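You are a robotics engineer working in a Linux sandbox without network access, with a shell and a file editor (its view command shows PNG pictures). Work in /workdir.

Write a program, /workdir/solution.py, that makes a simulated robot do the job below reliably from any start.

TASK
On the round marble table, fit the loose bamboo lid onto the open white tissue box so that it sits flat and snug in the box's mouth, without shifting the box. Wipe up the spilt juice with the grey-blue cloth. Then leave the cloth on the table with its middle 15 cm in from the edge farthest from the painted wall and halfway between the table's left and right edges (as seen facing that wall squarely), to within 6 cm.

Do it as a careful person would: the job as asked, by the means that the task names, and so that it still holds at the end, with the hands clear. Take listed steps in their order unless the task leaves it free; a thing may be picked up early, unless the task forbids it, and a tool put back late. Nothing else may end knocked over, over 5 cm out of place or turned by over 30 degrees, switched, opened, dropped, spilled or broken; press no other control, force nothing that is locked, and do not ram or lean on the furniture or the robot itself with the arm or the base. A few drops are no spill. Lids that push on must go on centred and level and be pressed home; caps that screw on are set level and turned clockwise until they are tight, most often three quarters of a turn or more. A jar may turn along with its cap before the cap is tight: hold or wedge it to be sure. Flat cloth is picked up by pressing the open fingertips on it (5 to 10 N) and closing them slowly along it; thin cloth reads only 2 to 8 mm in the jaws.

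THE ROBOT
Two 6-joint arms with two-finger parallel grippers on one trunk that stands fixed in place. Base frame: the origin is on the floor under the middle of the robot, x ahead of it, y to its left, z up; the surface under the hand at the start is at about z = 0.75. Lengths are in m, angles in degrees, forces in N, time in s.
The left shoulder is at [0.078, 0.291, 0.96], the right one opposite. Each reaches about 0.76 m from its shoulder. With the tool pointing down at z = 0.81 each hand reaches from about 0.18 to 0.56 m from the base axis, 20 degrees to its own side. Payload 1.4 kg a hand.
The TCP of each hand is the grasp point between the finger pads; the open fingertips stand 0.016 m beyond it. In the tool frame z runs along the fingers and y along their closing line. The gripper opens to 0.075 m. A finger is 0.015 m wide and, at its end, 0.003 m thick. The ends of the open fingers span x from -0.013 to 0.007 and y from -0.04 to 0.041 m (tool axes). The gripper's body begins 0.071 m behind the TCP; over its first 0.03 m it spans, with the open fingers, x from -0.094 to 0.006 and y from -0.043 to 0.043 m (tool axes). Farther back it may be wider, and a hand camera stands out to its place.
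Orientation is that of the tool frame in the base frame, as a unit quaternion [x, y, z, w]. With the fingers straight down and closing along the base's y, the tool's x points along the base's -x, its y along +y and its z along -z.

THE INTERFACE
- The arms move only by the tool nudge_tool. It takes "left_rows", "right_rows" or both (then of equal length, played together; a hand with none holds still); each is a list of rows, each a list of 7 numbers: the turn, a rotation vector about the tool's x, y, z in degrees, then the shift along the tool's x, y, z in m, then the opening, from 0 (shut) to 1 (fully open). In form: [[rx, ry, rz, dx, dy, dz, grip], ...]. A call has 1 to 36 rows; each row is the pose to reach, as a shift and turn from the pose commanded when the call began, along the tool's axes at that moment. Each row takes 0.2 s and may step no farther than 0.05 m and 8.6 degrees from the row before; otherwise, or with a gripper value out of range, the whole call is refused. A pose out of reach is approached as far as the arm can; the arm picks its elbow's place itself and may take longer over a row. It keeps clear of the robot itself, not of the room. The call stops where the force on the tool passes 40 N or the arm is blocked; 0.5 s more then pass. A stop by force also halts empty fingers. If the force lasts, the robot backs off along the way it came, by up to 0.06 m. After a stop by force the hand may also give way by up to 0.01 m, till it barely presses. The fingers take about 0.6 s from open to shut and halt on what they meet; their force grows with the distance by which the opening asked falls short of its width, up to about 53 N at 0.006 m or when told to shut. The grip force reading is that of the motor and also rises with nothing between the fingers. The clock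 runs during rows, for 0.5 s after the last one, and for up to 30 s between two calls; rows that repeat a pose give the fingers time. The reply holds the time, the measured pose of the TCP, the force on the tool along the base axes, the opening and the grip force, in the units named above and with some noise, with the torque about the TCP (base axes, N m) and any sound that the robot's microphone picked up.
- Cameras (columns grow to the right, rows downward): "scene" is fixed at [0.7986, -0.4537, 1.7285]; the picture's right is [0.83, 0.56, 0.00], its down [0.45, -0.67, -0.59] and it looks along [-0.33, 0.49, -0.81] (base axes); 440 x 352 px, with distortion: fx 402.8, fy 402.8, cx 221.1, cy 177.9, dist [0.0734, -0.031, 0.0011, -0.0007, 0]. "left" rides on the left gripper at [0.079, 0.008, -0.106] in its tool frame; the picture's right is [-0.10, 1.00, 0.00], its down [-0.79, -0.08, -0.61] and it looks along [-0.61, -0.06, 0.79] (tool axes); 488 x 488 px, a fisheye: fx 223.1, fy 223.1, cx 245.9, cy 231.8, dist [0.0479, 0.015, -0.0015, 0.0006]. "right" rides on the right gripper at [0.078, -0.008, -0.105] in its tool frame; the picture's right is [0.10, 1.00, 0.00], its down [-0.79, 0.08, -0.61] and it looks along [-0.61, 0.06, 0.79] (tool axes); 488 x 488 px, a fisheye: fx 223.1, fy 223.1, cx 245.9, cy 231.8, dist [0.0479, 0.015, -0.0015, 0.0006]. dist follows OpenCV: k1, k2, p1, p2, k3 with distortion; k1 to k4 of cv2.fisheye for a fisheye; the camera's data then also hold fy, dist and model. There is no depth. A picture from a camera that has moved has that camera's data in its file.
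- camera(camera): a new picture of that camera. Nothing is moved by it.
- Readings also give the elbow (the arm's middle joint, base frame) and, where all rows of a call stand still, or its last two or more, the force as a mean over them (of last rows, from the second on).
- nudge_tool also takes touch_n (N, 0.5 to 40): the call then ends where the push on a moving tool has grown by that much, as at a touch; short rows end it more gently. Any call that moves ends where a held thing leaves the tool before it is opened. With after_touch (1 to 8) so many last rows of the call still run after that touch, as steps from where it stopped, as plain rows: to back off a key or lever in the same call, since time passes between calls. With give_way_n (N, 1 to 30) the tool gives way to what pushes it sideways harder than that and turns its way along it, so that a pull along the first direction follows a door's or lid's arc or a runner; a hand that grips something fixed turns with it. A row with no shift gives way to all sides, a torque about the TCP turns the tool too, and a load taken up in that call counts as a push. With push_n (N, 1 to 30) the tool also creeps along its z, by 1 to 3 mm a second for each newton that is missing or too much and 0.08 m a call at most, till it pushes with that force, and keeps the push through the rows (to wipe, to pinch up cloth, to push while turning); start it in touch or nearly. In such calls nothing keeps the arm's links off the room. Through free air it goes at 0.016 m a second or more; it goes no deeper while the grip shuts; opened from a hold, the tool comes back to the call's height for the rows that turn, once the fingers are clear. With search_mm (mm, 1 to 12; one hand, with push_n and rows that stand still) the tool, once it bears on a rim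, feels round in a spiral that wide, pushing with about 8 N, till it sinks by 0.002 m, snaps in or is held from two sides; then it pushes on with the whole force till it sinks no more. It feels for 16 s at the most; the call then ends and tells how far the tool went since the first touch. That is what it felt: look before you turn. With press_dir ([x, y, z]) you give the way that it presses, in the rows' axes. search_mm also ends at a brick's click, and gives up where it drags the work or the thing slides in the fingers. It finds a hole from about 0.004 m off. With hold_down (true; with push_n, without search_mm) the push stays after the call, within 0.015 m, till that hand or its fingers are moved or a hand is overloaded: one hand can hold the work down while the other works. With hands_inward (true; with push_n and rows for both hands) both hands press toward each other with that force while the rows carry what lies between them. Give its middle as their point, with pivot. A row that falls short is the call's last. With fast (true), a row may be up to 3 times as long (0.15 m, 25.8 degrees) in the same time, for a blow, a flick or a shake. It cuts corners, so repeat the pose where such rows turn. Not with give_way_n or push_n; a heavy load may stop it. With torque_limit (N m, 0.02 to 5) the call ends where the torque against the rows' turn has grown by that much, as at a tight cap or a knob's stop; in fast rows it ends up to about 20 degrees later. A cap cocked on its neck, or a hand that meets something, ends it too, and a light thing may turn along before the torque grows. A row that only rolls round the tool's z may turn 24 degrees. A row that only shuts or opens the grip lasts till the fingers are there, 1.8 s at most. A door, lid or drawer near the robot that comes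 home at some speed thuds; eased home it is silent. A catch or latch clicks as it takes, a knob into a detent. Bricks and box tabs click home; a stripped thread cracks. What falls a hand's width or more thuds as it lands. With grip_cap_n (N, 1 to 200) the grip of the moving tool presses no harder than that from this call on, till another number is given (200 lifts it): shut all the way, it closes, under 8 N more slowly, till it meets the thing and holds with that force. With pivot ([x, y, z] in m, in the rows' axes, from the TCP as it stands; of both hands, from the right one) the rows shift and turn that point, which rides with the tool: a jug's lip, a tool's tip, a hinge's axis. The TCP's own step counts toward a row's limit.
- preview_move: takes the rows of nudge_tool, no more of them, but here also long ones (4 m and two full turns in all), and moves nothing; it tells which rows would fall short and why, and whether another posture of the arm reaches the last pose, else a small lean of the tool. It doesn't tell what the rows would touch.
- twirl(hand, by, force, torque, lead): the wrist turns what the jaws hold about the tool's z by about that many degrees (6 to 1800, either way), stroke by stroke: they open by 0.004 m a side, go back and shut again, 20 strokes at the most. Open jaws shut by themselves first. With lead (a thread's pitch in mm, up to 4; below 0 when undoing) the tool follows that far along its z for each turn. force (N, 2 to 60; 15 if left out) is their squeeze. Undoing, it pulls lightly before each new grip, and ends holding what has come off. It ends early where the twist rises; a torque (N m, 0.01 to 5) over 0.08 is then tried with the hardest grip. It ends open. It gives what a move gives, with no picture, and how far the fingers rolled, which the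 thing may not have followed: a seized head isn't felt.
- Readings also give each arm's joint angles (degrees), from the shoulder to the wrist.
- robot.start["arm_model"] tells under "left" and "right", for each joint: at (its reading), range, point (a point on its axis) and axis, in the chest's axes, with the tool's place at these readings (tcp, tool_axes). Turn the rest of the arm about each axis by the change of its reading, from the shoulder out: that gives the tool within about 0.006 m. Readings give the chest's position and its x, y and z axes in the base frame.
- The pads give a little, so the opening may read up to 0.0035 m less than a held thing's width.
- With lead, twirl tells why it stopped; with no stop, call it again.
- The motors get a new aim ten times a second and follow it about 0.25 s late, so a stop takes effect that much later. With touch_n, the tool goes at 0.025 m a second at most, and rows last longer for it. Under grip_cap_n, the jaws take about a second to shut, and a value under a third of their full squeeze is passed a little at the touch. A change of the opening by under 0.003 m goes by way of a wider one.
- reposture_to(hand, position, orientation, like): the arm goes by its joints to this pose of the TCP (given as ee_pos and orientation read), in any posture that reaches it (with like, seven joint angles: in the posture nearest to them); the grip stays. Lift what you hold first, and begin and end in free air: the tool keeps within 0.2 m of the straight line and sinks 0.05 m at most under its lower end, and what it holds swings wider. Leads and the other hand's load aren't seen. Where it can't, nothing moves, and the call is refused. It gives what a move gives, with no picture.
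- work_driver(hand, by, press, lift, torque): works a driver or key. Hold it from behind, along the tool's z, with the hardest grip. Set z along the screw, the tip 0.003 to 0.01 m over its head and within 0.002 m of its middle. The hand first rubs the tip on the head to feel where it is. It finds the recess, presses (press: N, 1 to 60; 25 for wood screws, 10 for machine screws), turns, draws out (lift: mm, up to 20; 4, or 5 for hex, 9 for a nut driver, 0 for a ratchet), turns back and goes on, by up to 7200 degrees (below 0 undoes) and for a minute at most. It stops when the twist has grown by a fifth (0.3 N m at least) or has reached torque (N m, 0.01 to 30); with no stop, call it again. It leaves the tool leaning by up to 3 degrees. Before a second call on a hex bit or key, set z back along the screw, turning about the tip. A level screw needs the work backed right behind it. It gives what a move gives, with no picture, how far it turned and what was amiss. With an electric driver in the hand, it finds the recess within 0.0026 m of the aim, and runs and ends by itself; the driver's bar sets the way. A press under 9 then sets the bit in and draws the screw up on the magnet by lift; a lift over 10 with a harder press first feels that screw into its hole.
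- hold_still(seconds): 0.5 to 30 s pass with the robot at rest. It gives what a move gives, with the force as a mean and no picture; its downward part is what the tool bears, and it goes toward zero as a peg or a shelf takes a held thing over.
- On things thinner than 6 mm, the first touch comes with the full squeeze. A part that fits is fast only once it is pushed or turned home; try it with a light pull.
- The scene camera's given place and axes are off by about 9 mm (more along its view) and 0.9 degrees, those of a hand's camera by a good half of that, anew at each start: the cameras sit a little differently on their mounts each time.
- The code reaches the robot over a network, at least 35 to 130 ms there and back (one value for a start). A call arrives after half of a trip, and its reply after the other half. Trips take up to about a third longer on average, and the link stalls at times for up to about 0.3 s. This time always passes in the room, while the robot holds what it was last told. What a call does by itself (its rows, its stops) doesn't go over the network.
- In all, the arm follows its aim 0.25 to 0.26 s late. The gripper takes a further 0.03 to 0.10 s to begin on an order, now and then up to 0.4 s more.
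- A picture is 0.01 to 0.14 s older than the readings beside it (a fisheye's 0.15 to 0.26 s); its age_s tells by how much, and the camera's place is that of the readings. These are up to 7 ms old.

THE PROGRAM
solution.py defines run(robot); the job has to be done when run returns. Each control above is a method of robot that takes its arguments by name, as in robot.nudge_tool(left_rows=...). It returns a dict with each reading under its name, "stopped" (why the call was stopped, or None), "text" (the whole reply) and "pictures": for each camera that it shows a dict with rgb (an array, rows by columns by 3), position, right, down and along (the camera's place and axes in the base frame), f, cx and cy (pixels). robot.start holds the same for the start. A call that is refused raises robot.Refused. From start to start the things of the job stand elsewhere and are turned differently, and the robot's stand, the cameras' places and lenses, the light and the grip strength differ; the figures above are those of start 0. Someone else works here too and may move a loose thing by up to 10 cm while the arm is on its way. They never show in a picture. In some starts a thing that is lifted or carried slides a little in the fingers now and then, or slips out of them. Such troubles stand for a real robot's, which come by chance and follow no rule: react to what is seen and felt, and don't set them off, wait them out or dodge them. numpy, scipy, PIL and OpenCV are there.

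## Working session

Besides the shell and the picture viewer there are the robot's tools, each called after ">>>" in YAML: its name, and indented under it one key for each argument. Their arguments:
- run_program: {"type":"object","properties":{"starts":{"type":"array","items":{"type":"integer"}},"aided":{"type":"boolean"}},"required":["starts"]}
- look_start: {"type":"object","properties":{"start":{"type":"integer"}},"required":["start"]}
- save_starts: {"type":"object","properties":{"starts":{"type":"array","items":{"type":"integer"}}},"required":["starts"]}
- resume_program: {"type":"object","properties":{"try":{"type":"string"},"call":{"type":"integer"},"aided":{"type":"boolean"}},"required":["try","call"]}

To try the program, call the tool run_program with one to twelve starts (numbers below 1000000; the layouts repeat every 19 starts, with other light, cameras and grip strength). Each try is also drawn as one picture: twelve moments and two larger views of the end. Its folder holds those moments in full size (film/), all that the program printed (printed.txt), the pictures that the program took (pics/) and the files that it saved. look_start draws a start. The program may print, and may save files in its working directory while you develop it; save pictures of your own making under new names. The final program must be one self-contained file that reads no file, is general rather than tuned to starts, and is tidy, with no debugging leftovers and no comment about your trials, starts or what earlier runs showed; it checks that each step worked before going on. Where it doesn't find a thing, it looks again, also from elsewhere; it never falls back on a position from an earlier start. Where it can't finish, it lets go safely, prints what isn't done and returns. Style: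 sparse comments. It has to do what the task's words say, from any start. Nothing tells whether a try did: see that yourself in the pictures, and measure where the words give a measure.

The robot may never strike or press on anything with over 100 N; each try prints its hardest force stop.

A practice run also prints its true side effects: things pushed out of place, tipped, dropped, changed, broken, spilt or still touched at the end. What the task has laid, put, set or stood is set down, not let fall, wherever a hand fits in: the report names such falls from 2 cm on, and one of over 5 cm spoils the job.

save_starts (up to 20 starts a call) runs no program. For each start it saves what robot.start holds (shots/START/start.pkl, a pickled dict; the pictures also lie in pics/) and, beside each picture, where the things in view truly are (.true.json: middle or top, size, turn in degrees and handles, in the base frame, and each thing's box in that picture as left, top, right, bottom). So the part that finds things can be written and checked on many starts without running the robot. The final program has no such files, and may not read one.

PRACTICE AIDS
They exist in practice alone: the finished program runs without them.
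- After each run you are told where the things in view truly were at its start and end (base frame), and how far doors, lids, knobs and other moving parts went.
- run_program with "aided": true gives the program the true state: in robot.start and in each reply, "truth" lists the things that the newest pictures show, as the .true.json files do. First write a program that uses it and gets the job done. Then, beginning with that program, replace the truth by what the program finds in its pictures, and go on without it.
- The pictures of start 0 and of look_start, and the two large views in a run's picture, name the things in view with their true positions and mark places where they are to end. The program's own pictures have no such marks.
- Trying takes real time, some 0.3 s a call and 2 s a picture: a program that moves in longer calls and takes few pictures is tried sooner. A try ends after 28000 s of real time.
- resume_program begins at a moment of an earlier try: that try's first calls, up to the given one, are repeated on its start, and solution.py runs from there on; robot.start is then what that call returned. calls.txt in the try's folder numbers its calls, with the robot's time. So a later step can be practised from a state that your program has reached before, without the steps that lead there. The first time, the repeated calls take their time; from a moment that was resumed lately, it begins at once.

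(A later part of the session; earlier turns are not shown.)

View /workdir/tmp/z.png

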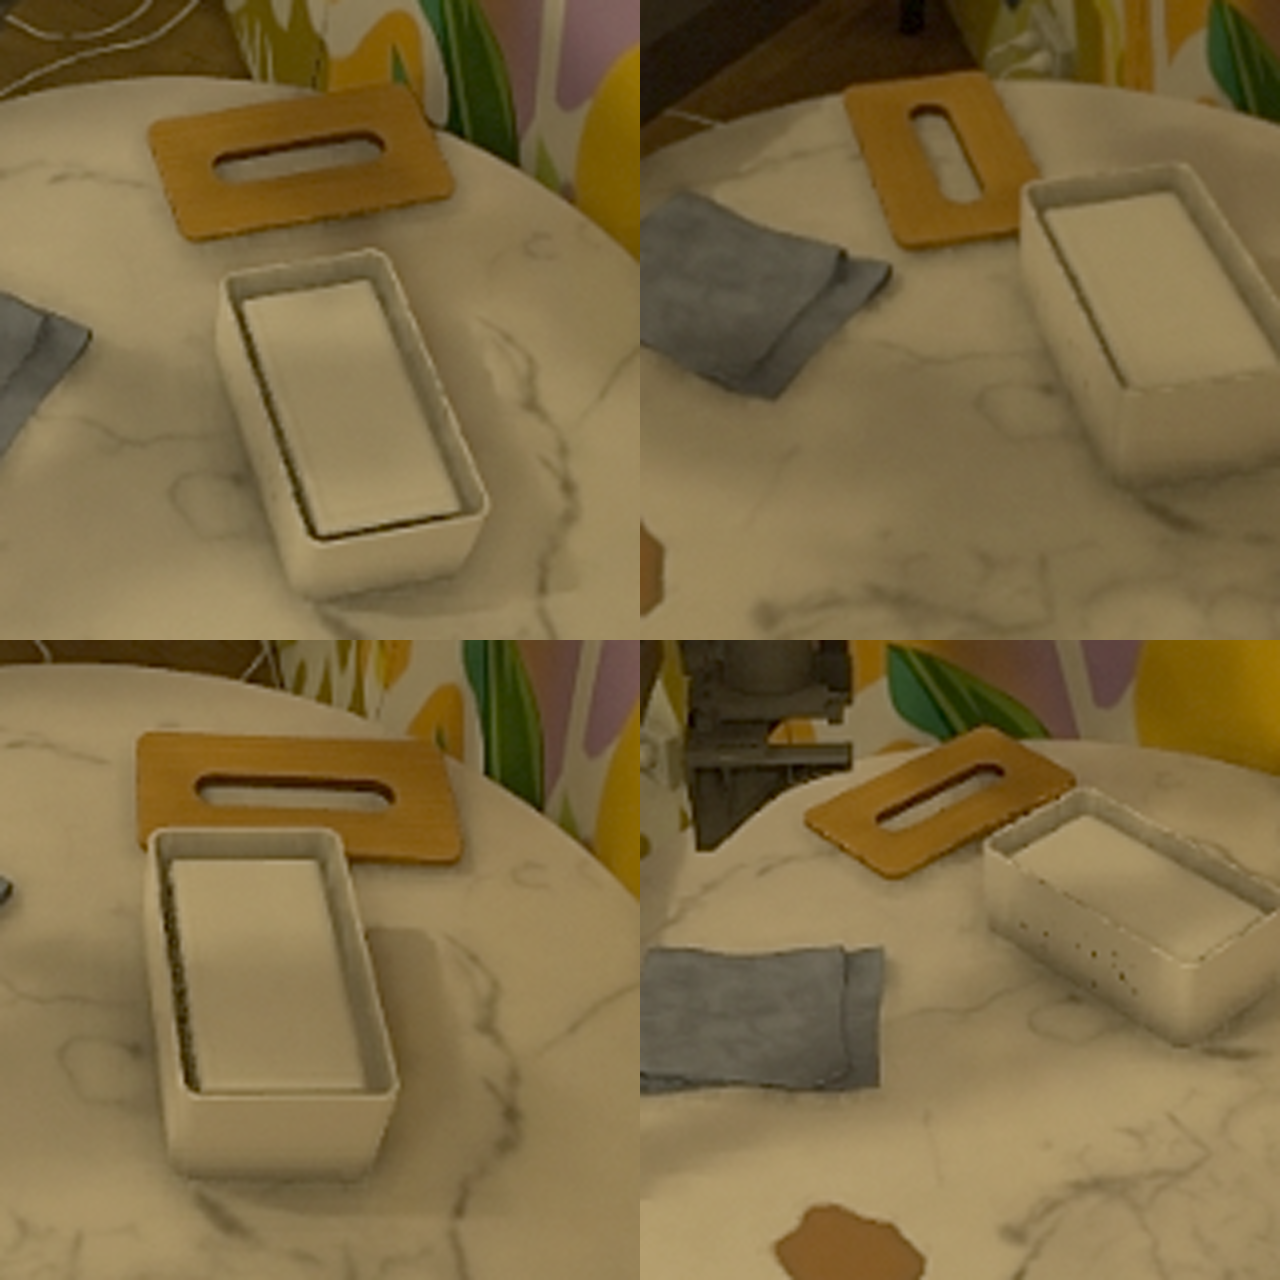

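View /workdir/tmp/z2.png

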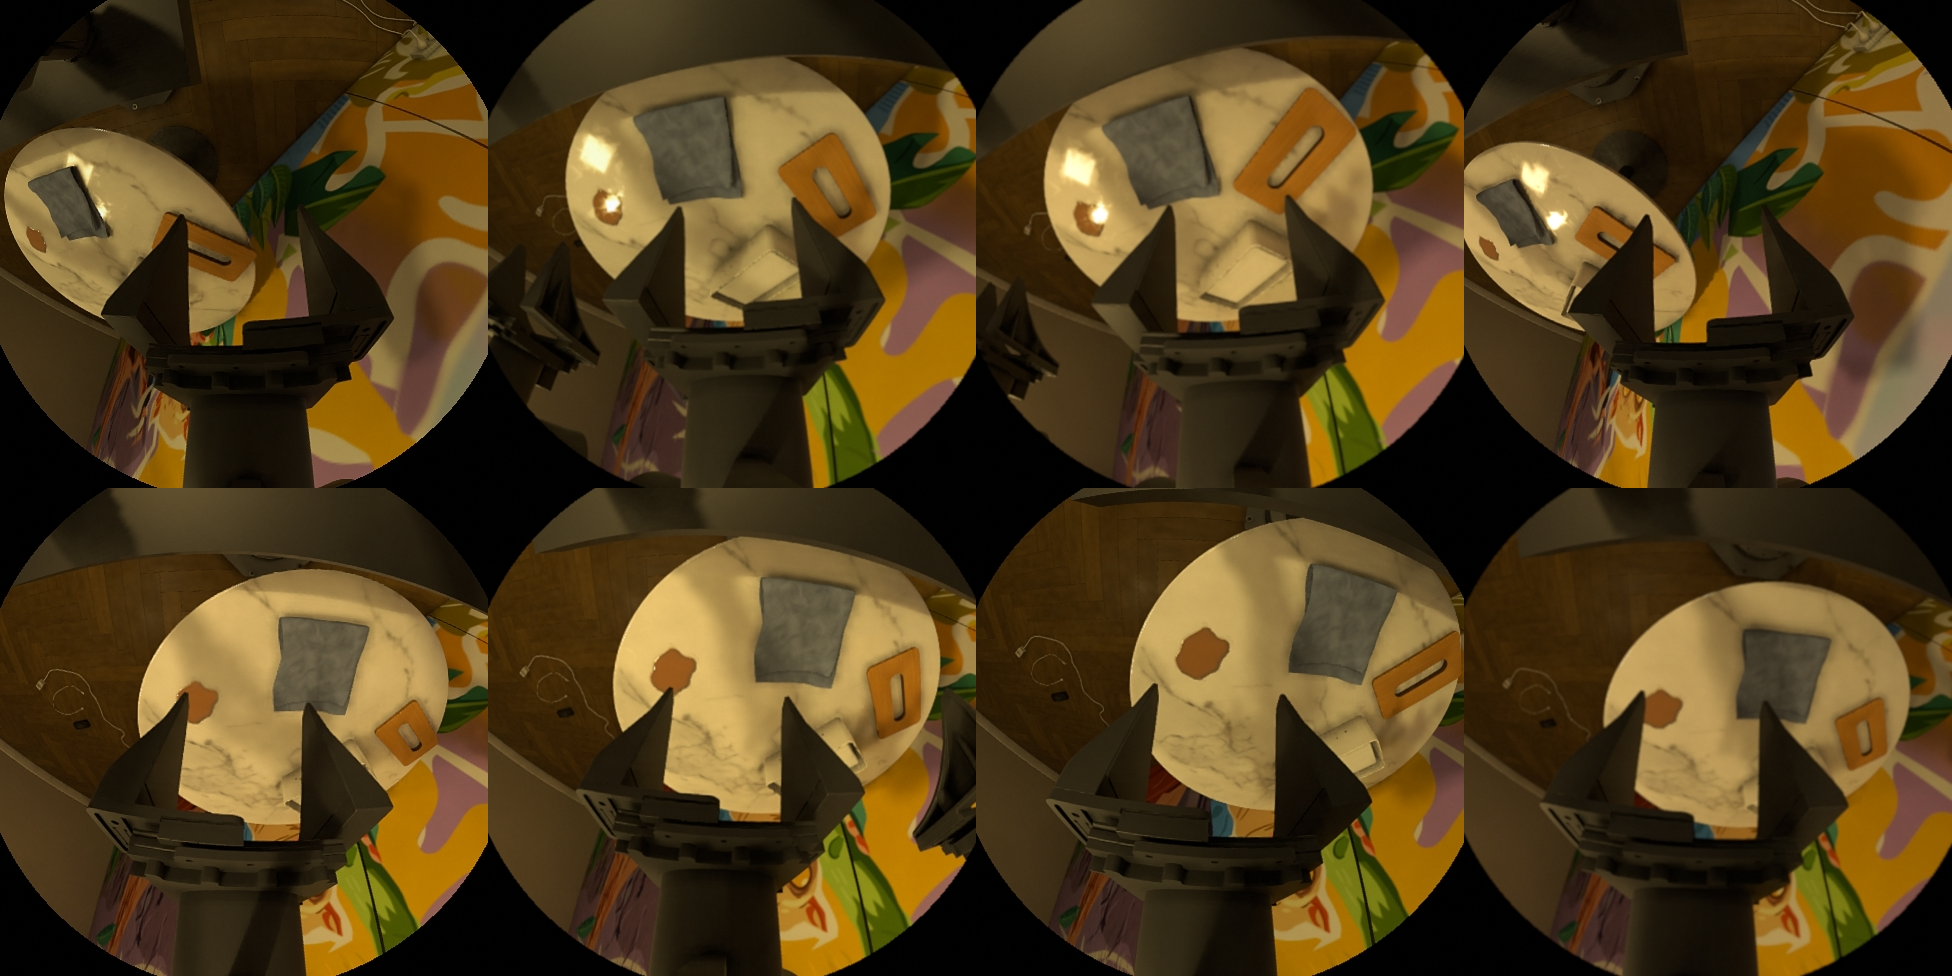

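```bash
cd /workdir; mkdir -p src; cat > src/base.py <<'E'
import numpy as np
import cv2
from scipy.spatial.transform import Rotation as Rot
from scipy.optimize import least_squares

UP = np.array([0.0, 0.0, 1.0])

def rot(v):
    return Rot.from_rotvec(v).as_matrix()

def rotvec(R):
    return Rot.from_matrix(R).as_rotvec()

def tool_axes(heading, lean):
    """Fingers down, leaning so that they point toward the heading (radians)."""
    return rot(UP * heading) @ rot([0, -lean, 0]) @ np.diag([-1.0, 1.0, -1.0])

class Chain:
    def __init__(self, model, chest):
        use = [i for i, r in enumerate(model["range"]) if r[1] > r[0]]
        self.use = use
        self.at = np.radians(model["at"])[use]
        self.lo, self.hi = np.radians(model["range"])[use].T
        self.point = np.array(model["point"])[use] + chest
        self.axis = np.array(model["axis"])[use]
        self.tcp = np.array(model["tcp"]) + chest
        self.axes = np.array(model["tool_axes"]).T

    def forward(self, q):
        R, t = np.eye(3), np.zeros(3)
        pts, axs = [], []
        for a, p, d in zip(self.axis, self.point, q - self.at):
            pts.append(R @ p + t); axs.append(R @ a)
            S = cv2.Rodrigues(a * d)[0]
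            t = t + R @ (p - S @ p)
            R = R @ S
        return R @ self.tcp + t, R @ self.axes, np.array(pts), np.array(axs)

    def solve(self, p, R, q=None):
        q = self.at.copy() if q is None else q.copy()
        for _ in range(80):
            fp, fR, pts, axs = self.forward(q)
            e = np.r_[p - fp, 0.2 * cv2.Rodrigues(R @ fR.T)[0].ravel()]
            if np.abs(e).max() < 1e-4:
                break
            J = np.vstack([np.cross(axs, fp - pts).T, 0.2 * axs.T])
            d = np.linalg.solve(J.T @ J + 2e-4 * np.eye(6), J.T @ e)
            q = np.clip(q + d / max(1, np.abs(d).max() / 0.3), self.lo, self.hi)
        return q, np.linalg.norm(e)
E
cat > tmp/k.py <<'E'
import sys;sys.path.insert(0,'src')
from base import *
import pickle
np.set_printoptions(precision=3,suppress=True,linewidth=200)
s=pickle.load(open('shots/0/start.pkl','rb'))
L=Chain(s['arm_model']['left'],np.array(s['chest position']))
u=np.array([.7071,-.7071,0]);v=np.array([.7071,.7071,0])
for box in [(0.63,0.148),(0.595,0.113),(0.595,0.043),(0.63,0.078),(0.665,0.043)]:
  for a in [0,-0.03]:
    for b in [-0.039,0.039]:
      o=[]
      for t in [15,20,25,30,35,40,45,50]:
        r=[]
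        for z in [0.84,0.88]:
          q,e=L.solve(np.r_[box,z]+a*u+b*v,tool_axes(-np.pi/4,np.radians(t)))
          r.append('%3d'%np.degrees(q[2]) if e<1e-3 else '  -')
        o.append('%d:'%t+'/'.join(r))
      print(box,a,b,'  '.join(o))
print(np.degrees(q))
for lid,y in [((0.479,0.371),46),((0.501,0.359),54),((0.409,0.209),35),((0.353,0.174),-44),((0.513,0.217),38),((0.436,0.321),-58),((0.372,0.269),-32)]:
  y=np.radians(y);u=np.array([np.cos(y),np.sin(y),0]);v=np.cross(UP,u)
  for t in [25,35,45]:
    q,e=L.solve(np.r_[lid,0.767]-0.02*u-0.039*v,tool_axes(y,np.radians(t)))
    print(lid,t,np.degrees(q),round(e,4))
E
python3 tmp/k.py
```

```text
(0.63, 0.148) 0 -0.039 15:  -/  -  20:  -/  -  25: 31/  -  30: 49/ 41  35: 61/ 55  40: 70/ 65  45: 78/ 74  50: 85/ 82
(0.63, 0.148) 0 0.039 15:  -/  -  20:  -/  -  25:  -/  -  30:  -/  -  35: 16/  -  40: 43/ 33  45: 55/ 49  50: 64/ 60
(0.63, 0.148) -0.03 -0.039 15:  -/  -  20: 39/ 23  25: 54/ 46  30: 64/ 58  35: 73/ 68  40: 81/ 76  45: 88/ 84  50: 94/ 90
(0.63, 0.148) -0.03 0.039 15:  -/  -  20:  -/  -  25:  -/  -  30: 30/  -  35: 47/ 38  40: 58/ 52  45: 67/ 62  50: 74/ 71
(0.595, 0.113) 0 -0.039 15:  -/  -  20: 34/  -  25: 51/ 43  30: 63/ 57  35: 73/ 67  40: 81/ 76  45: 88/ 84  50: 94/ 91
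(0.595, 0.113) 0 0.039 15:  -/  -  20:  -/  -  25:  -/  -  30: 37/ 18  35: 52/ 44  40: 63/ 57  45: 71/ 67  50: 78/ 75
(0.595, 0.113) -0.03 -0.039 15: 42/ 28  20: 56/ 48  25: 66/ 60  30: 75/ 70  35: 83/ 79  40: 90/ 86  45: 97/ 93  50:103/ 99
(0.595, 0.113) -0.03 0.039 15:  -/  -  20:  -/  -  25: 42/ 30  30: 56/ 48  35: 66/ 60  40: 74/ 69  45: 81/ 77  50: 87/ 84
(0.595, 0.043) 0 -0.039 15:  -/  -  20:  -/  -  25: 19/  -  30: 46/ 37  35: 59/ 53  40: 70/ 65  45: 78/ 74  50: 85/ 82
(0.595, 0.043) 0 0.039 15:  -/  -  20:  -/  -  25:  -/  -  30:  -/  -  35: 38/ 24  40: 53/ 46  45: 64/ 59  50: 72/ 69
(0.595, 0.043) -0.03 -0.039 15:  -/  -  20: 33/  -  25: 52/ 43  30: 64/ 57  35: 73/ 68  40: 81/ 77  45: 89/ 85  50: 95/ 92
(0.595, 0.043) -0.03 0.039 15:  -/  -  20:  -/  -  25: 13/  -  30: 44/ 34  35: 57/ 51  40: 67/ 62  45: 76/ 72  50: 83/ 80
(0.63, 0.078) 0 -0.039 15:  -/  -  20:  -/  -  25:  -/  -  30: 28/  -  35: 48/ 40  40: 60/ 55  45: 70/ 66  50: 78/ 74
(0.63, 0.078) 0 0.039 15:  -/  -  20:  -/  -  25:  -/  -  30:  -/  -  35:  -/  -  40: 32/  -  45: 49/ 42  50: 60/ 55
(0.63, 0.078) -0.03 -0.039 15:  -/  -  20:  -/  -  25: 37/ 18  30: 53/ 45  35: 64/ 59  40: 73/ 69  45: 81/ 77  50: 88/ 85
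(0.63, 0.078) -0.03 0.039 15:  -/  -  20:  -/  -  25:  -/  -  30:  -/  -  35: 39/ 26  40: 53/ 47  45: 64/ 59  50: 72/ 68
(0.665, 0.043) 0 -0.039 15:  -/  -  20:  -/  -  25:  -/  -  30:  -/  -  35:  -/  -  40:  -/  -  45: 43/ 35  50: 56/ 51
(0.665, 0.043) 0 0.039 15:  -/  -  20:  -/  -  25:  -/  -  30:  -/  -  35:  -/  -  40:  -/  -  45:  -/  -  50: 17/  -
(0.665, 0.043) -0.03 -0.039 15:  -/  -  20:  -/  -  25:  -/  -  30:  -/  -  35: 31/  -  40: 50/ 42  45: 61/ 56  50: 70/ 66
(0.665, 0.043) -0.03 0.039 15:  -/  -  20:  -/  -  25:  -/  -  30:  -/  -  35:  -/  -  40:  -/  -  45: 34/ 16  50: 49/ 44
[ 14.316  62.193  44.067  28.015  66.996 -20.871]
(0.479, 0.371) 25 [ -1.063  40.138 101.625  19.964 107.372  42.122] 0.0
(0.479, 0.371) 35 [  1.926  37.083 110.68    7.076 115.199  42.211] 0.0001
(0.479, 0.371) 45 [  5.009  36.047 118.411  -6.647 123.343  41.131] 0.0
(0.501, 0.359) 25 [  0.607  46.216  89.896  28.768 110.156  51.904] 0.0
(0.501, 0.359) 35 [  3.776  43.377  98.059  18.079 119.031  52.417] 0.0
(0.501, 0.359) 45 [  6.964  42.228 104.918   6.958 128.191  51.862] 0.0
(0.409, 0.209) 25 [ 24.704  32.872 114.328  19.558 111.405  57.19 ] 0.0
(0.409, 0.209) 35 [ 28.802  31.417 119.92   11.471 120.977  59.003] 0.0
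(0.409, 0.209) 45 [ 32.921  31.635 124.548   3.173 130.936  60.134] 0.0002
(0.353, 0.174) 25 [ 27.407  15.356 145.084  -4.525  83.073 -15.111] 0.0
(0.353, 0.174) 35 [ 25.357  13.18  154.731 -21.479  79.44  -15.447] 0.0
(0.353, 0.174) 45 [ 22.937  15.842 163.451 -42.318  75.285 -15.233] 0.0
(0.513, 0.217) 25 [ 18.316  49.799  83.018  32.678 110.593  53.667] 0.0
(0.513, 0.217) 35 [ 21.417  46.784  91.419  22.18  119.593  54.187] 0.0
(0.513, 0.217) 45 [ 24.515  45.409  98.464  11.32  128.851  53.639] 0.0001
(0.436, 0.321) 25 [ -7.76   26.253 125.645  17.25   67.338 -63.574] 0.0
(0.436, 0.321) 35 [-12.666  25.682 129.587  11.64   57.237 -66.795] 0.0001
(0.436, 0.321) 45 [-17.56   26.956 132.316   6.712  46.787 -69.98 ] 0.0
(0.372, 0.269) 25 [  8.554  14.246 146.54   -3.956  80.325 -21.456] 0.0
(0.372, 0.269) 35 [  5.621  12.194 155.704 -20.006  75.241 -22.107] 0.0
(0.372, 0.269) 45 [  2.184  14.832 163.972 -39.756  69.422 -22.057] 0.0
```

```bash
cd /workdir; cat > src/exp1.py <<'E'
import pickle
LOG=[]
class Hand:
    def __init__(self, robot, side):
        self.robot, self.side = robot, side
        self.read(robot.start)
        self.cp, self.cR, self.grip = self.p.copy(), self.R.copy(), 1.0
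    def read(self, r):
        self.r=r
        self.p=np.array(r[self.side+'_ee_pos']); self.R=Rot.from_quat(r[self.side+'_orientation']).as_matrix()
    def go(self,p,R,grip=None,step=0.03,**kw):
        p=np.array(p,float)
        g=self.grip if grip is None else grip
        d=self.cR.T@(p-self.cp); w=np.degrees(rotvec(self.cR.T@R))
        n=int(max(2,np.ceil(np.linalg.norm(d)/step),np.ceil(np.linalg.norm(w)/6)))
        rows=[list(map(float,np.r_[w*k/n,d*k/n,g])) for k in range(1,n+1)]
        rows+=[rows[-1]]*2
        r=self.robot.nudge_tool(**{self.side+'_rows':rows},**kw)
        self.cp,self.cR,self.grip=p,R,g
        self.read(r); LOG.append(r)
        print('go',p.round(4),'err mm',((self.p-p)*1000).round(1),'deg',np.degrees(rotvec(self.R@R.T)).round(2),'F',r[self.side+'_contact_force'],r['stopped'],list(r.get('pictures',{})))
        return r
def run(robot):
    T={t['name']:t for t in robot.start['truth']}
    print(T)
    L=Hand(robot,'left'); Rr=Hand(robot,'right')
    r=Rr.go([0.3,-0.25,1.0],tool_axes(0,0))
    print(r['text']); print([k for k in r])
    lid=np.array(T['bamboo lid']['centre']); y=np.radians(T['bamboo lid']['yaw'])
    u=np.array([np.cos(y),np.sin(y),0]);v=np.cross(UP,u)
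    def snap(c):
        r=robot.camera(camera=c); LOG.append(r); return r
    L.go(lid+[0,0,0.17]-0.05*u,tool_axes(y,0)); r=snap('left'); print(r['text'])
    L.go(lid+[0,0,0.08]-0.05*u,tool_axes(y,0)); snap('left')
    L.go(lid+[0,0,0.08]-0.1*u,tool_axes(y,0.6)); snap('left')
    L.go(lid+[0,0,0.035]-0.12*u,tool_axes(y,0.7)); snap('left')
    L.go(lid+[0,0,0.2]-0.12*u,tool_axes(y,0.3)); 
    box=np.array(T['mouth']['top']); y=-np.pi/4
    u=np.array([np.cos(y),np.sin(y),0]);v=np.cross(UP,u)
    L.go(box+[0,0,0.12]-0.13*u,tool_axes(y,0.1)); snap('left')
    L.go(box+[0,0,0.06]-0.12*u,tool_axes(y,0.1)); snap('left')
    L.go(box+[0,0,0.06]-0.03*u-0.039*v,tool_axes(y,0.6)); snap('left')
    Rr.go(box+[0,0,0.08]-0.17*v+0.05*u,tool_axes(0.8,0.3)); snap('right'); snap('scene')
    pickle.dump(LOG,open('log.pkl','wb'))
E
cat src/base.py src/exp1.py > solution.py
```

```text
(no output)
```

>>> run_program:
  starts: [0]
  aided: true

```text
start 0: the program ran to its end; ended at 24 s after 19 calls; force stops 0; side effects: none; picture: runs/002_start0/film.png
truly, at the start (base frame, m): bamboo lid middle [0.479, 0.371, 0.756], turned 46.0 degrees; mouth top [0.63, 0.148, 0.827], turned -45.0 degrees; microfibre cloth middle [0.338, 0.052, 0.757], its own corners [[0.42, -0.021, 0.772], [0.443, -0.016, 0.753], [0.441, -0.018, 0.757], [0.416, -0.021, 0.757]], 26% lying open; round marble table top [0.568, 0.073, 0.75], turned -45.0 degrees; tissue middle [0.628, 0.146, 0.818], its own corners [[0.532, 0.182, 0.818], [0.665, 0.051, 0.818], [0.665, 0.051, 0.819], [0.532, 0.182, 0.819]], 55% lying open; tissue stack middle [0.63, 0.148, 0.786], turned -45.0 degrees; tissue box middle [0.63, 0.148, 0.791], turned -45.0 degrees
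truly, at the end (base frame, m): bamboo lid middle [0.479, 0.371, 0.756], turned 46.0 degrees; mouth top [0.63, 0.148, 0.827], turned -45.0 degrees; microfibre cloth middle [0.338, 0.052, 0.757], its own corners [[0.42, -0.021, 0.772], [0.443, -0.016, 0.753], [0.441, -0.018, 0.757], [0.416, -0.021, 0.757]], 26% lying open; round marble table top [0.568, 0.073, 0.75], turned -45.0 degrees; tissue middle [0.628, 0.146, 0.818], its own corners [[0.532, 0.182, 0.818], [0.665, 0.051, 0.818], [0.665, 0.051, 0.819], [0.532, 0.182, 0.819]], 55% lying open; tissue stack middle [0.63, 0.148, 0.786], turned -45.0 degrees; tissue box middle [0.63, 0.148, 0.791], turned -45.0 degrees
 'tissue box': {'name': 'tissue box', 'centre': [0.63, 0.148, 0.791], 'size': [0.222, 0.123, 0.082], 'yaw': -45.0, 'tilt': 0, 'foot_top_z': [0.75, 0.832]}}
go [ 0.3  -0.25  1.  ] err mm [-0.9  0.3 -1.5] deg [-0.34  0.34 -0.11] F [2.7, 1.4, 1.2] None []
time: 2.4
left_ee_pos: [0.2999, 0.1493, 1.0176]
left_orientation: [0.002, 1.0, 0.003, 0.003]
left_contact_force: [-0.5, -0.1, -0.1]
left_mean force: [-0.24, 0.26, -0.09]
left_torque: [-0.01, -0.01, 0.01]
left_opening: 0.075
left_finger_force: 0.0
left_joint angles: [28.2, 11.2, 0.0, 83.6, 85.0, 90.5, 28.0]
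left_elbow: [0.1232, 0.2658, 1.2186]
right_ee_pos: [0.2991, -0.2497, 0.9985]
right_orientation: [0.001, 1.0, -0.003, -0.003]
right_contact_force: [2.7, 1.4, 1.2]
right_mean force: [3.52, 1.41, 1.75]
right_torque: [-0.07, 0.03, -0.01]
right_opening: 0.0751
right_finger_force: 0.1
right_joint angles: [10.2, 3.9, 0.0, 96.5, 80.2, 90.2, 10.3]
right_elbow: [0.0978, -0.2947, 1.2233]
right joints allow a turn about the tool's z of: [110.0, -130.0]
chest position: [0.0, 0.0, 0.9601]
chest axes: [[1.0, 0.0, 0.0], [0.0, 1.0, 0.0], [0.0, 0.0, 1.0]]
['stopped', 'text', 'time', 'left_ee_pos', 'left_orientation', 'left_contact_force', 'left_mean force', 'left_torque', 'left_opening', 'left_finger_force', 'left_joint angles', 'left_elbow', 'right_ee_pos', 'right_orientation', 'right_contact_force', 'right_mean force', 'right_torque', 'right_opening', 'right_finger_force', 'right_joint angles', 'right_elbow', "right joints allow a turn about the tool's z of", 'chest position', 'chest axes', 'truth', 'pictures']
go [0.4443 0.335  0.926 ] err mm [-1.6  0.4 -1.7] deg [ 0.15 -0.06 -0.61] F [-7.9, -1.4, -1.5] None []
taken
go [0.4443 0.335  0.836 ] err mm [2.  1.2 4.9] deg [ 0.37 -0.59 -0.57] F [1.3, 0.3, 2.4] None []
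go [0.4095 0.2991 0.836 ] err mm [-0.3  0.  -3.1] deg [-0.44  0.74 -0.19] F [3.1, -0.6, -1.1] None []
go [0.3956 0.2847 0.791 ] err mm [ 3.9 -0.4  2.9] deg [-0.36 -0.07 -0.02] F [0.2, 0.5, 1.9] None []
go [0.3956 0.2847 0.956 ] err mm [-0.7  1.9  1. ] deg [ 0.15 -0.5   0.08] F [-3.2, 0.6, -1.6] None []
go [0.5381 0.2399 0.947 ] err mm [-16.    7.6   2.6] deg [-0.05 -2.02  9.25] F [-13.1, 2.5, -2.9] None []
go [0.5451 0.2329 0.887 ] err mm [-14.    9.3  -0.8] deg [ 0.21 -1.14  8.86] F [5.2, -0.5, 0.9] None []
go [0.5812 0.1416 0.887 ] err mm [ 0.6 14.3 -6.1] deg [ 0.71 -0.98  8.49] F [4.9, -1.7, 0.2] None []
go [ 0.5451 -0.0076  0.907 ] err mm [-44.8 -45.    5. ] deg [-2.2   4.27 -8.2 ] F [5.9, 3.1, -0.3] None []
```

```bash
cd /workdir; ls -R runs/002_start0 | head -60; cat runs/002_start0/calls.txt | cut -c1-200; ls; cat > tmp/grid.py <<'E'
import sys,cv2,numpy as np
# grid.py out cols scale files...
out,cols,sc=sys.argv[1],int(sys.argv[2]),float(sys.argv[3])
ims=[]
for f in sys.argv[4:]:
    im=cv2.imread(f); im=cv2.resize(im,None,fx=sc,fy=sc,interpolation=cv2.INTER_CUBIC if sc>1 else cv2.INTER_AREA)
    cv2.putText(im,'/'.join(f.split('/')[-3::2])[-30:],(4,14),0,0.45,(0,255,255),1); ims.append(im)
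H=max(i.shape[0] for i in ims);W=max(i.shape[1] for i in ims)
ims=[cv2.copyMakeBorder(i,0,H-i.shape[0],0,W-i.shape[1],0) for i in ims]
while len(ims)%cols: ims.append(ims[0]*0)
cv2.imwrite(out,np.vstack([np.hstack(ims[i:i+cols]) for i in range(0,len(ims),cols)]))
E
python3 tmp/grid.py tmp/g.png 3 1.2 $(ls runs/002_start0/pics/*.png | grep -v 000_)
```

```text
runs/002_start0:
calls.txt
film
film.png
log.pkl
pics
printed.txt
solution.py

runs/002_start0/film:
00_0s.png
01_5s.png
02_5s.png
03_11s.png
04_11s.png
05_17s.png
06_17s.png
07_24s.png
08_24s.png
09_24s.png
10_24s.png
11_24s.png

runs/002_start0/pics:
000_left.json
000_left.png
000_right.json
000_right.png
000_scene.json
000_scene.png
004_left.json
004_left.png
006_left.json
006_left.png
008_left.json
008_left.png
011_left.json
011_left.png
015_left.json
015_left.png
017_left.json
017_left.png
019_left.json
019_left.png
022_right.json
022_right.png
023_scene.json
023_scene.png
1 2.4 s nudge_tool
2 5.2 s nudge_tool
3 5.3 s camera
4 7.1 s nudge_tool
5 7.2 s camera
6 9.5 s nudge_tool
7 9.6 s camera
8 11.0 s nudge_tool
9 11.1 s camera
10 13.3 s nudge_tool
11 16.9 s nudge_tool
12 17.0 s camera
13 18.6 s nudge_tool
14 18.8 s camera
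15 20.8 s nudge_tool
16 20.9 s camera
17 23.7 s nudge_tool
18 23.8 s camera
19 23.9 s camera
pics
runs
shots
solution.py
src
start0
tmp
```

View /workdir/tmp/g.png

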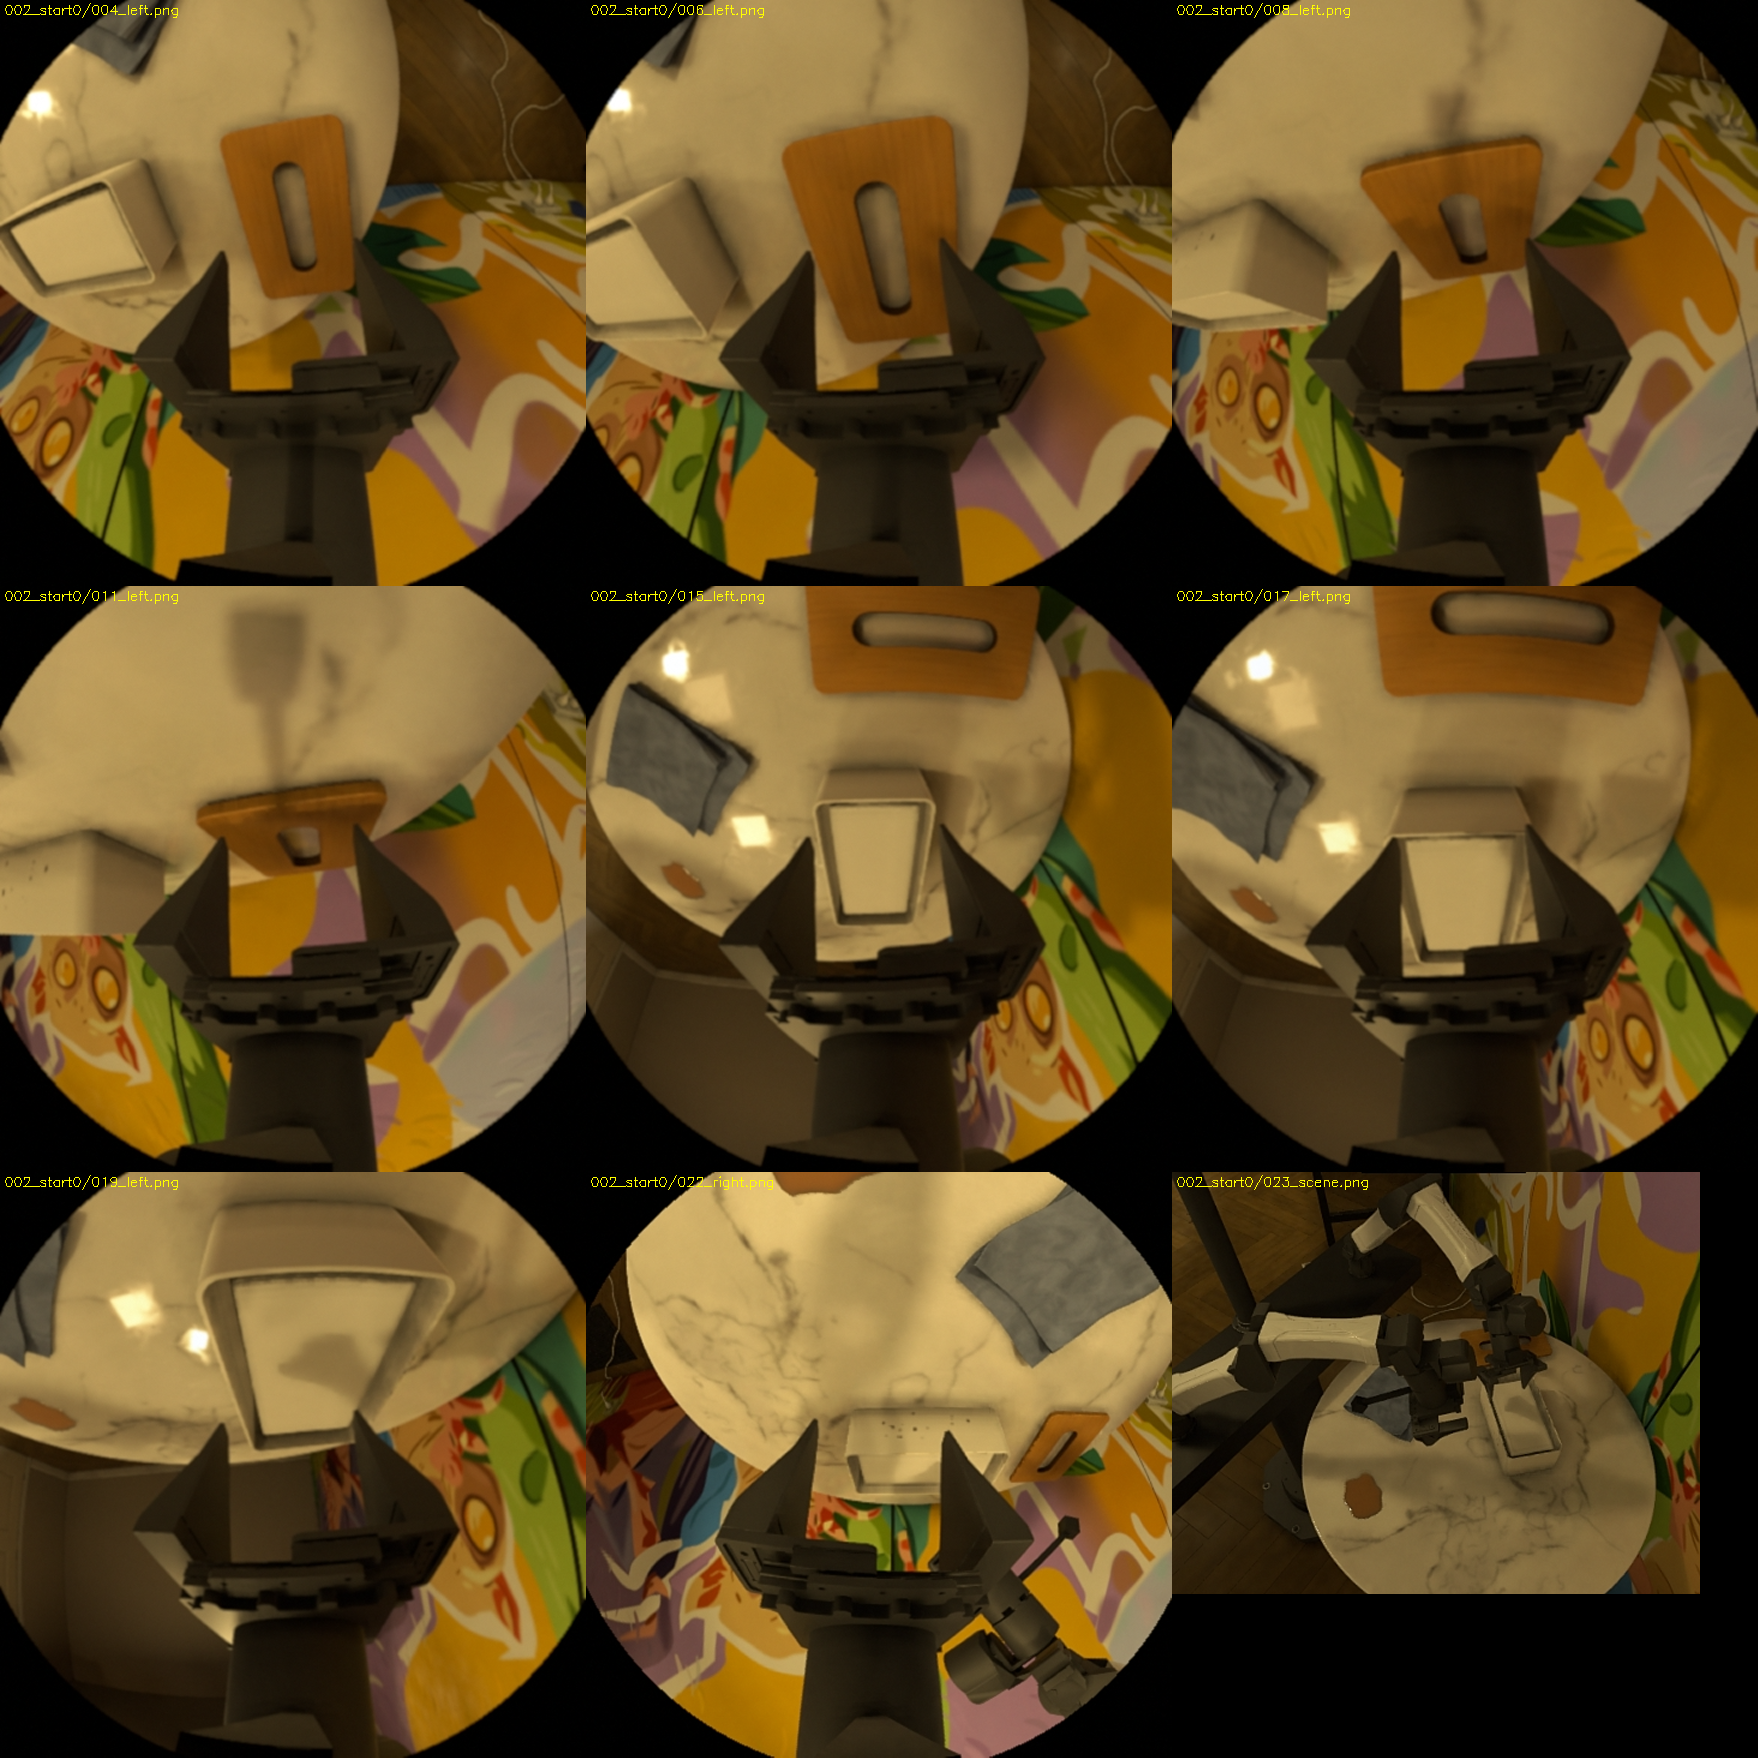

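```bash
cd /workdir; python3 - <<'E'
import pickle,cv2,numpy as np
L=pickle.load(open('runs/002_start0/log.pkl','rb'))
for i in [9,10,12,16]:
    print(i,[l for l in L[i]['text'].split('\n') if not l.startswith('chest')], L[i]['stopped'],'\n')
print(L[2].keys(), L[2]['pictures']['left'].keys(), L[2]['pictures']['left']['age_s'])
a=cv2.imread('runs/002_start0/pics/011_left.png')[140:260,150:350]
b=cv2.imread('runs/002_start0/pics/019_left.png')[10:250,140:400]
a=cv2.resize(a,None,fx=6.5,fy=6.5,interpolation=cv2.INTER_CUBIC);b=cv2.resize(b,None,fx=5,fy=5,interpolation=cv2.INTER_CUBIC)
cv2.imwrite('tmp/z.png',np.vstack([a,b[:900]]))
E
```

```text
9 ['time: 13.3', 'left_ee_pos: [0.3949, 0.2866, 0.957]', 'left_orientation: [-0.387, 0.909, 0.058, 0.142]', 'left_contact_force: [-3.2, 0.6, -1.6]', 'left_mean force: [-3.83, 0.13, -1.7]', 'left_torque: [0.04, -0.05, 0.05]', 'left_opening: 0.075', 'left_finger_force: 0.0', 'left_joint angles: [3.3, 9.3, 0.0, 98.9, 59.9, 103.1, 48.1]', 'left_elbow: [0.1207, 0.2954, 1.2212]', 'right_ee_pos: [0.2989, -0.25, 0.9984]', 'right_orientation: [0.001, 1.0, -0.003, -0.003]', 'right_contact_force: [2.5, 1.6, 1.2]', 'right_mean force: [2.42, 1.42, 0.95]', 'right_torque: [-0.04, 0.02, 0.01]', 'right_opening: 0.0751', 'right_finger_force: 0.1', 'right_joint angles: [10.2, 3.8, 0.0, 96.5, 80.2, 90.2, 10.3]', 'right_elbow: [0.0978, -0.2947, 1.2233]', "left joints allow a turn about the tool's z of: [170.0, -70.0]"] None 

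10 ['time: 16.9', 'left_ee_pos: [0.5221, 0.2475, 0.9496]', 'left_orientation: [0.307, 0.95, -0.009, 0.064]', 'left_contact_force: [-13.1, 2.5, -2.9]', 'left_torque: [0.07, -0.08, 0.02]', 'left_opening: 0.075', 'left_finger_force: 0.1', 'left_joint angles: [8.2, 54.5, 0.0, 30.6, 87.8, 87.8, -27.5]', 'left_elbow: [0.2917, 0.2643, 1.1131]', 'left hand out of reach, approached as far as the arm can: row 15 (row 15: joint 4 at its end (1 is at the shoulder); short by 0.007 m and 3.0 degrees)', 'right_ee_pos: [0.2988, -0.2501, 0.9984]', 'right_orientation: [0.001, 1.0, -0.003, -0.003]', 'right_contact_force: [2.6, 1.8, 0.7]', 'right_torque: [-0.05, 0.01, -0.06]', 'right_opening: 0.0751', 'right_finger_force: 0.0', 'right_joint angles: [10.1, 3.8, 0.0, 96.5, 80.2, 90.2, 10.3]', 'right_elbow: [0.0978, -0.2947, 1.2233]', "left joints allow a turn about the tool's z of: [90.0, -10.0]"] None 

12 ['time: 18.6', 'left_ee_pos: [0.5311, 0.2422, 0.8862]', 'left_orientation: [0.31, 0.949, -0.01, 0.056]', 'left_contact_force: [5.2, -0.5, 0.9]', 'left_mean force: [5.95, -0.78, 1.72]', 'left_torque: [0.06, 0.05, -0.01]', 'left_opening: 0.075', 'left_finger_force: 0.0', 'left_joint angles: [8.7, 54.7, 0.0, 45.1, 74.0, 87.8, -27.4]', 'left_elbow: [0.2917, 0.2647, 1.1105]', 'right_ee_pos: [0.2988, -0.2501, 0.9984]', 'right_orientation: [0.001, 1.0, -0.003, -0.003]', 'right_contact_force: [2.1, 1.9, 0.4]', 'right_mean force: [2.22, 0.82, 1.24]', 'right_torque: [-0.02, 0.05, -0.06]', 'right_opening: 0.0751', 'right_finger_force: 0.1', 'right_joint angles: [10.1, 3.8, 0.0, 96.5, 80.2, 90.2, 10.3]', 'right_elbow: [0.0978, -0.2947, 1.2233]', "left joints allow a turn about the tool's z of: [90.0, -150.0]"] None 

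16 ['time: 23.7', 'left_ee_pos: [0.5817, 0.1558, 0.881]', 'left_orientation: [0.302, 0.906, -0.084, 0.286]', 'left_contact_force: [6.5, -1.2, 0.0]', 'left_torque: [0.07, 0.0, -0.05]', 'left_opening: 0.075', 'left_finger_force: 0.1', 'left_joint angles: [13.4, 42.6, 0.0, 72.5, 32.1, 78.0, -20.0]', 'left_elbow: [0.2513, 0.2557, 1.1543]', 'right_ee_pos: [0.5003, -0.0526, 0.912]', 'right_orientation: [-0.319, 0.941, 0.045, 0.1]', 'right_contact_force: [5.9, 3.1, -0.3]', 'right_torque: [-0.05, 0.07, -0.03]', 'right_opening: 0.0751', 'right_finger_force: 0.0', 'right_joint angles: [29.0, 64.9, 0.0, 19.4, 83.5, 86.9, -8.1]', 'right_elbow: [0.2877, -0.1715, 1.074]', "right hand out of reach, approached as far as the arm can: row 11 (row 11: the arm can't take that pose from this posture; short by 0.03 m and 4.0 degrees)", "right joints allow a turn about the tool's z of: [130.0, -110.0]"] None 

dict_keys(['stopped', 'text', 'taken', 'truth', 'pictures']) dict_keys(['position', 'right', 'down', 'along', 'f', 'cx', 'cy', 'fy', 'dist', 'model', 'age_s', 'rgb']) 0.185
```

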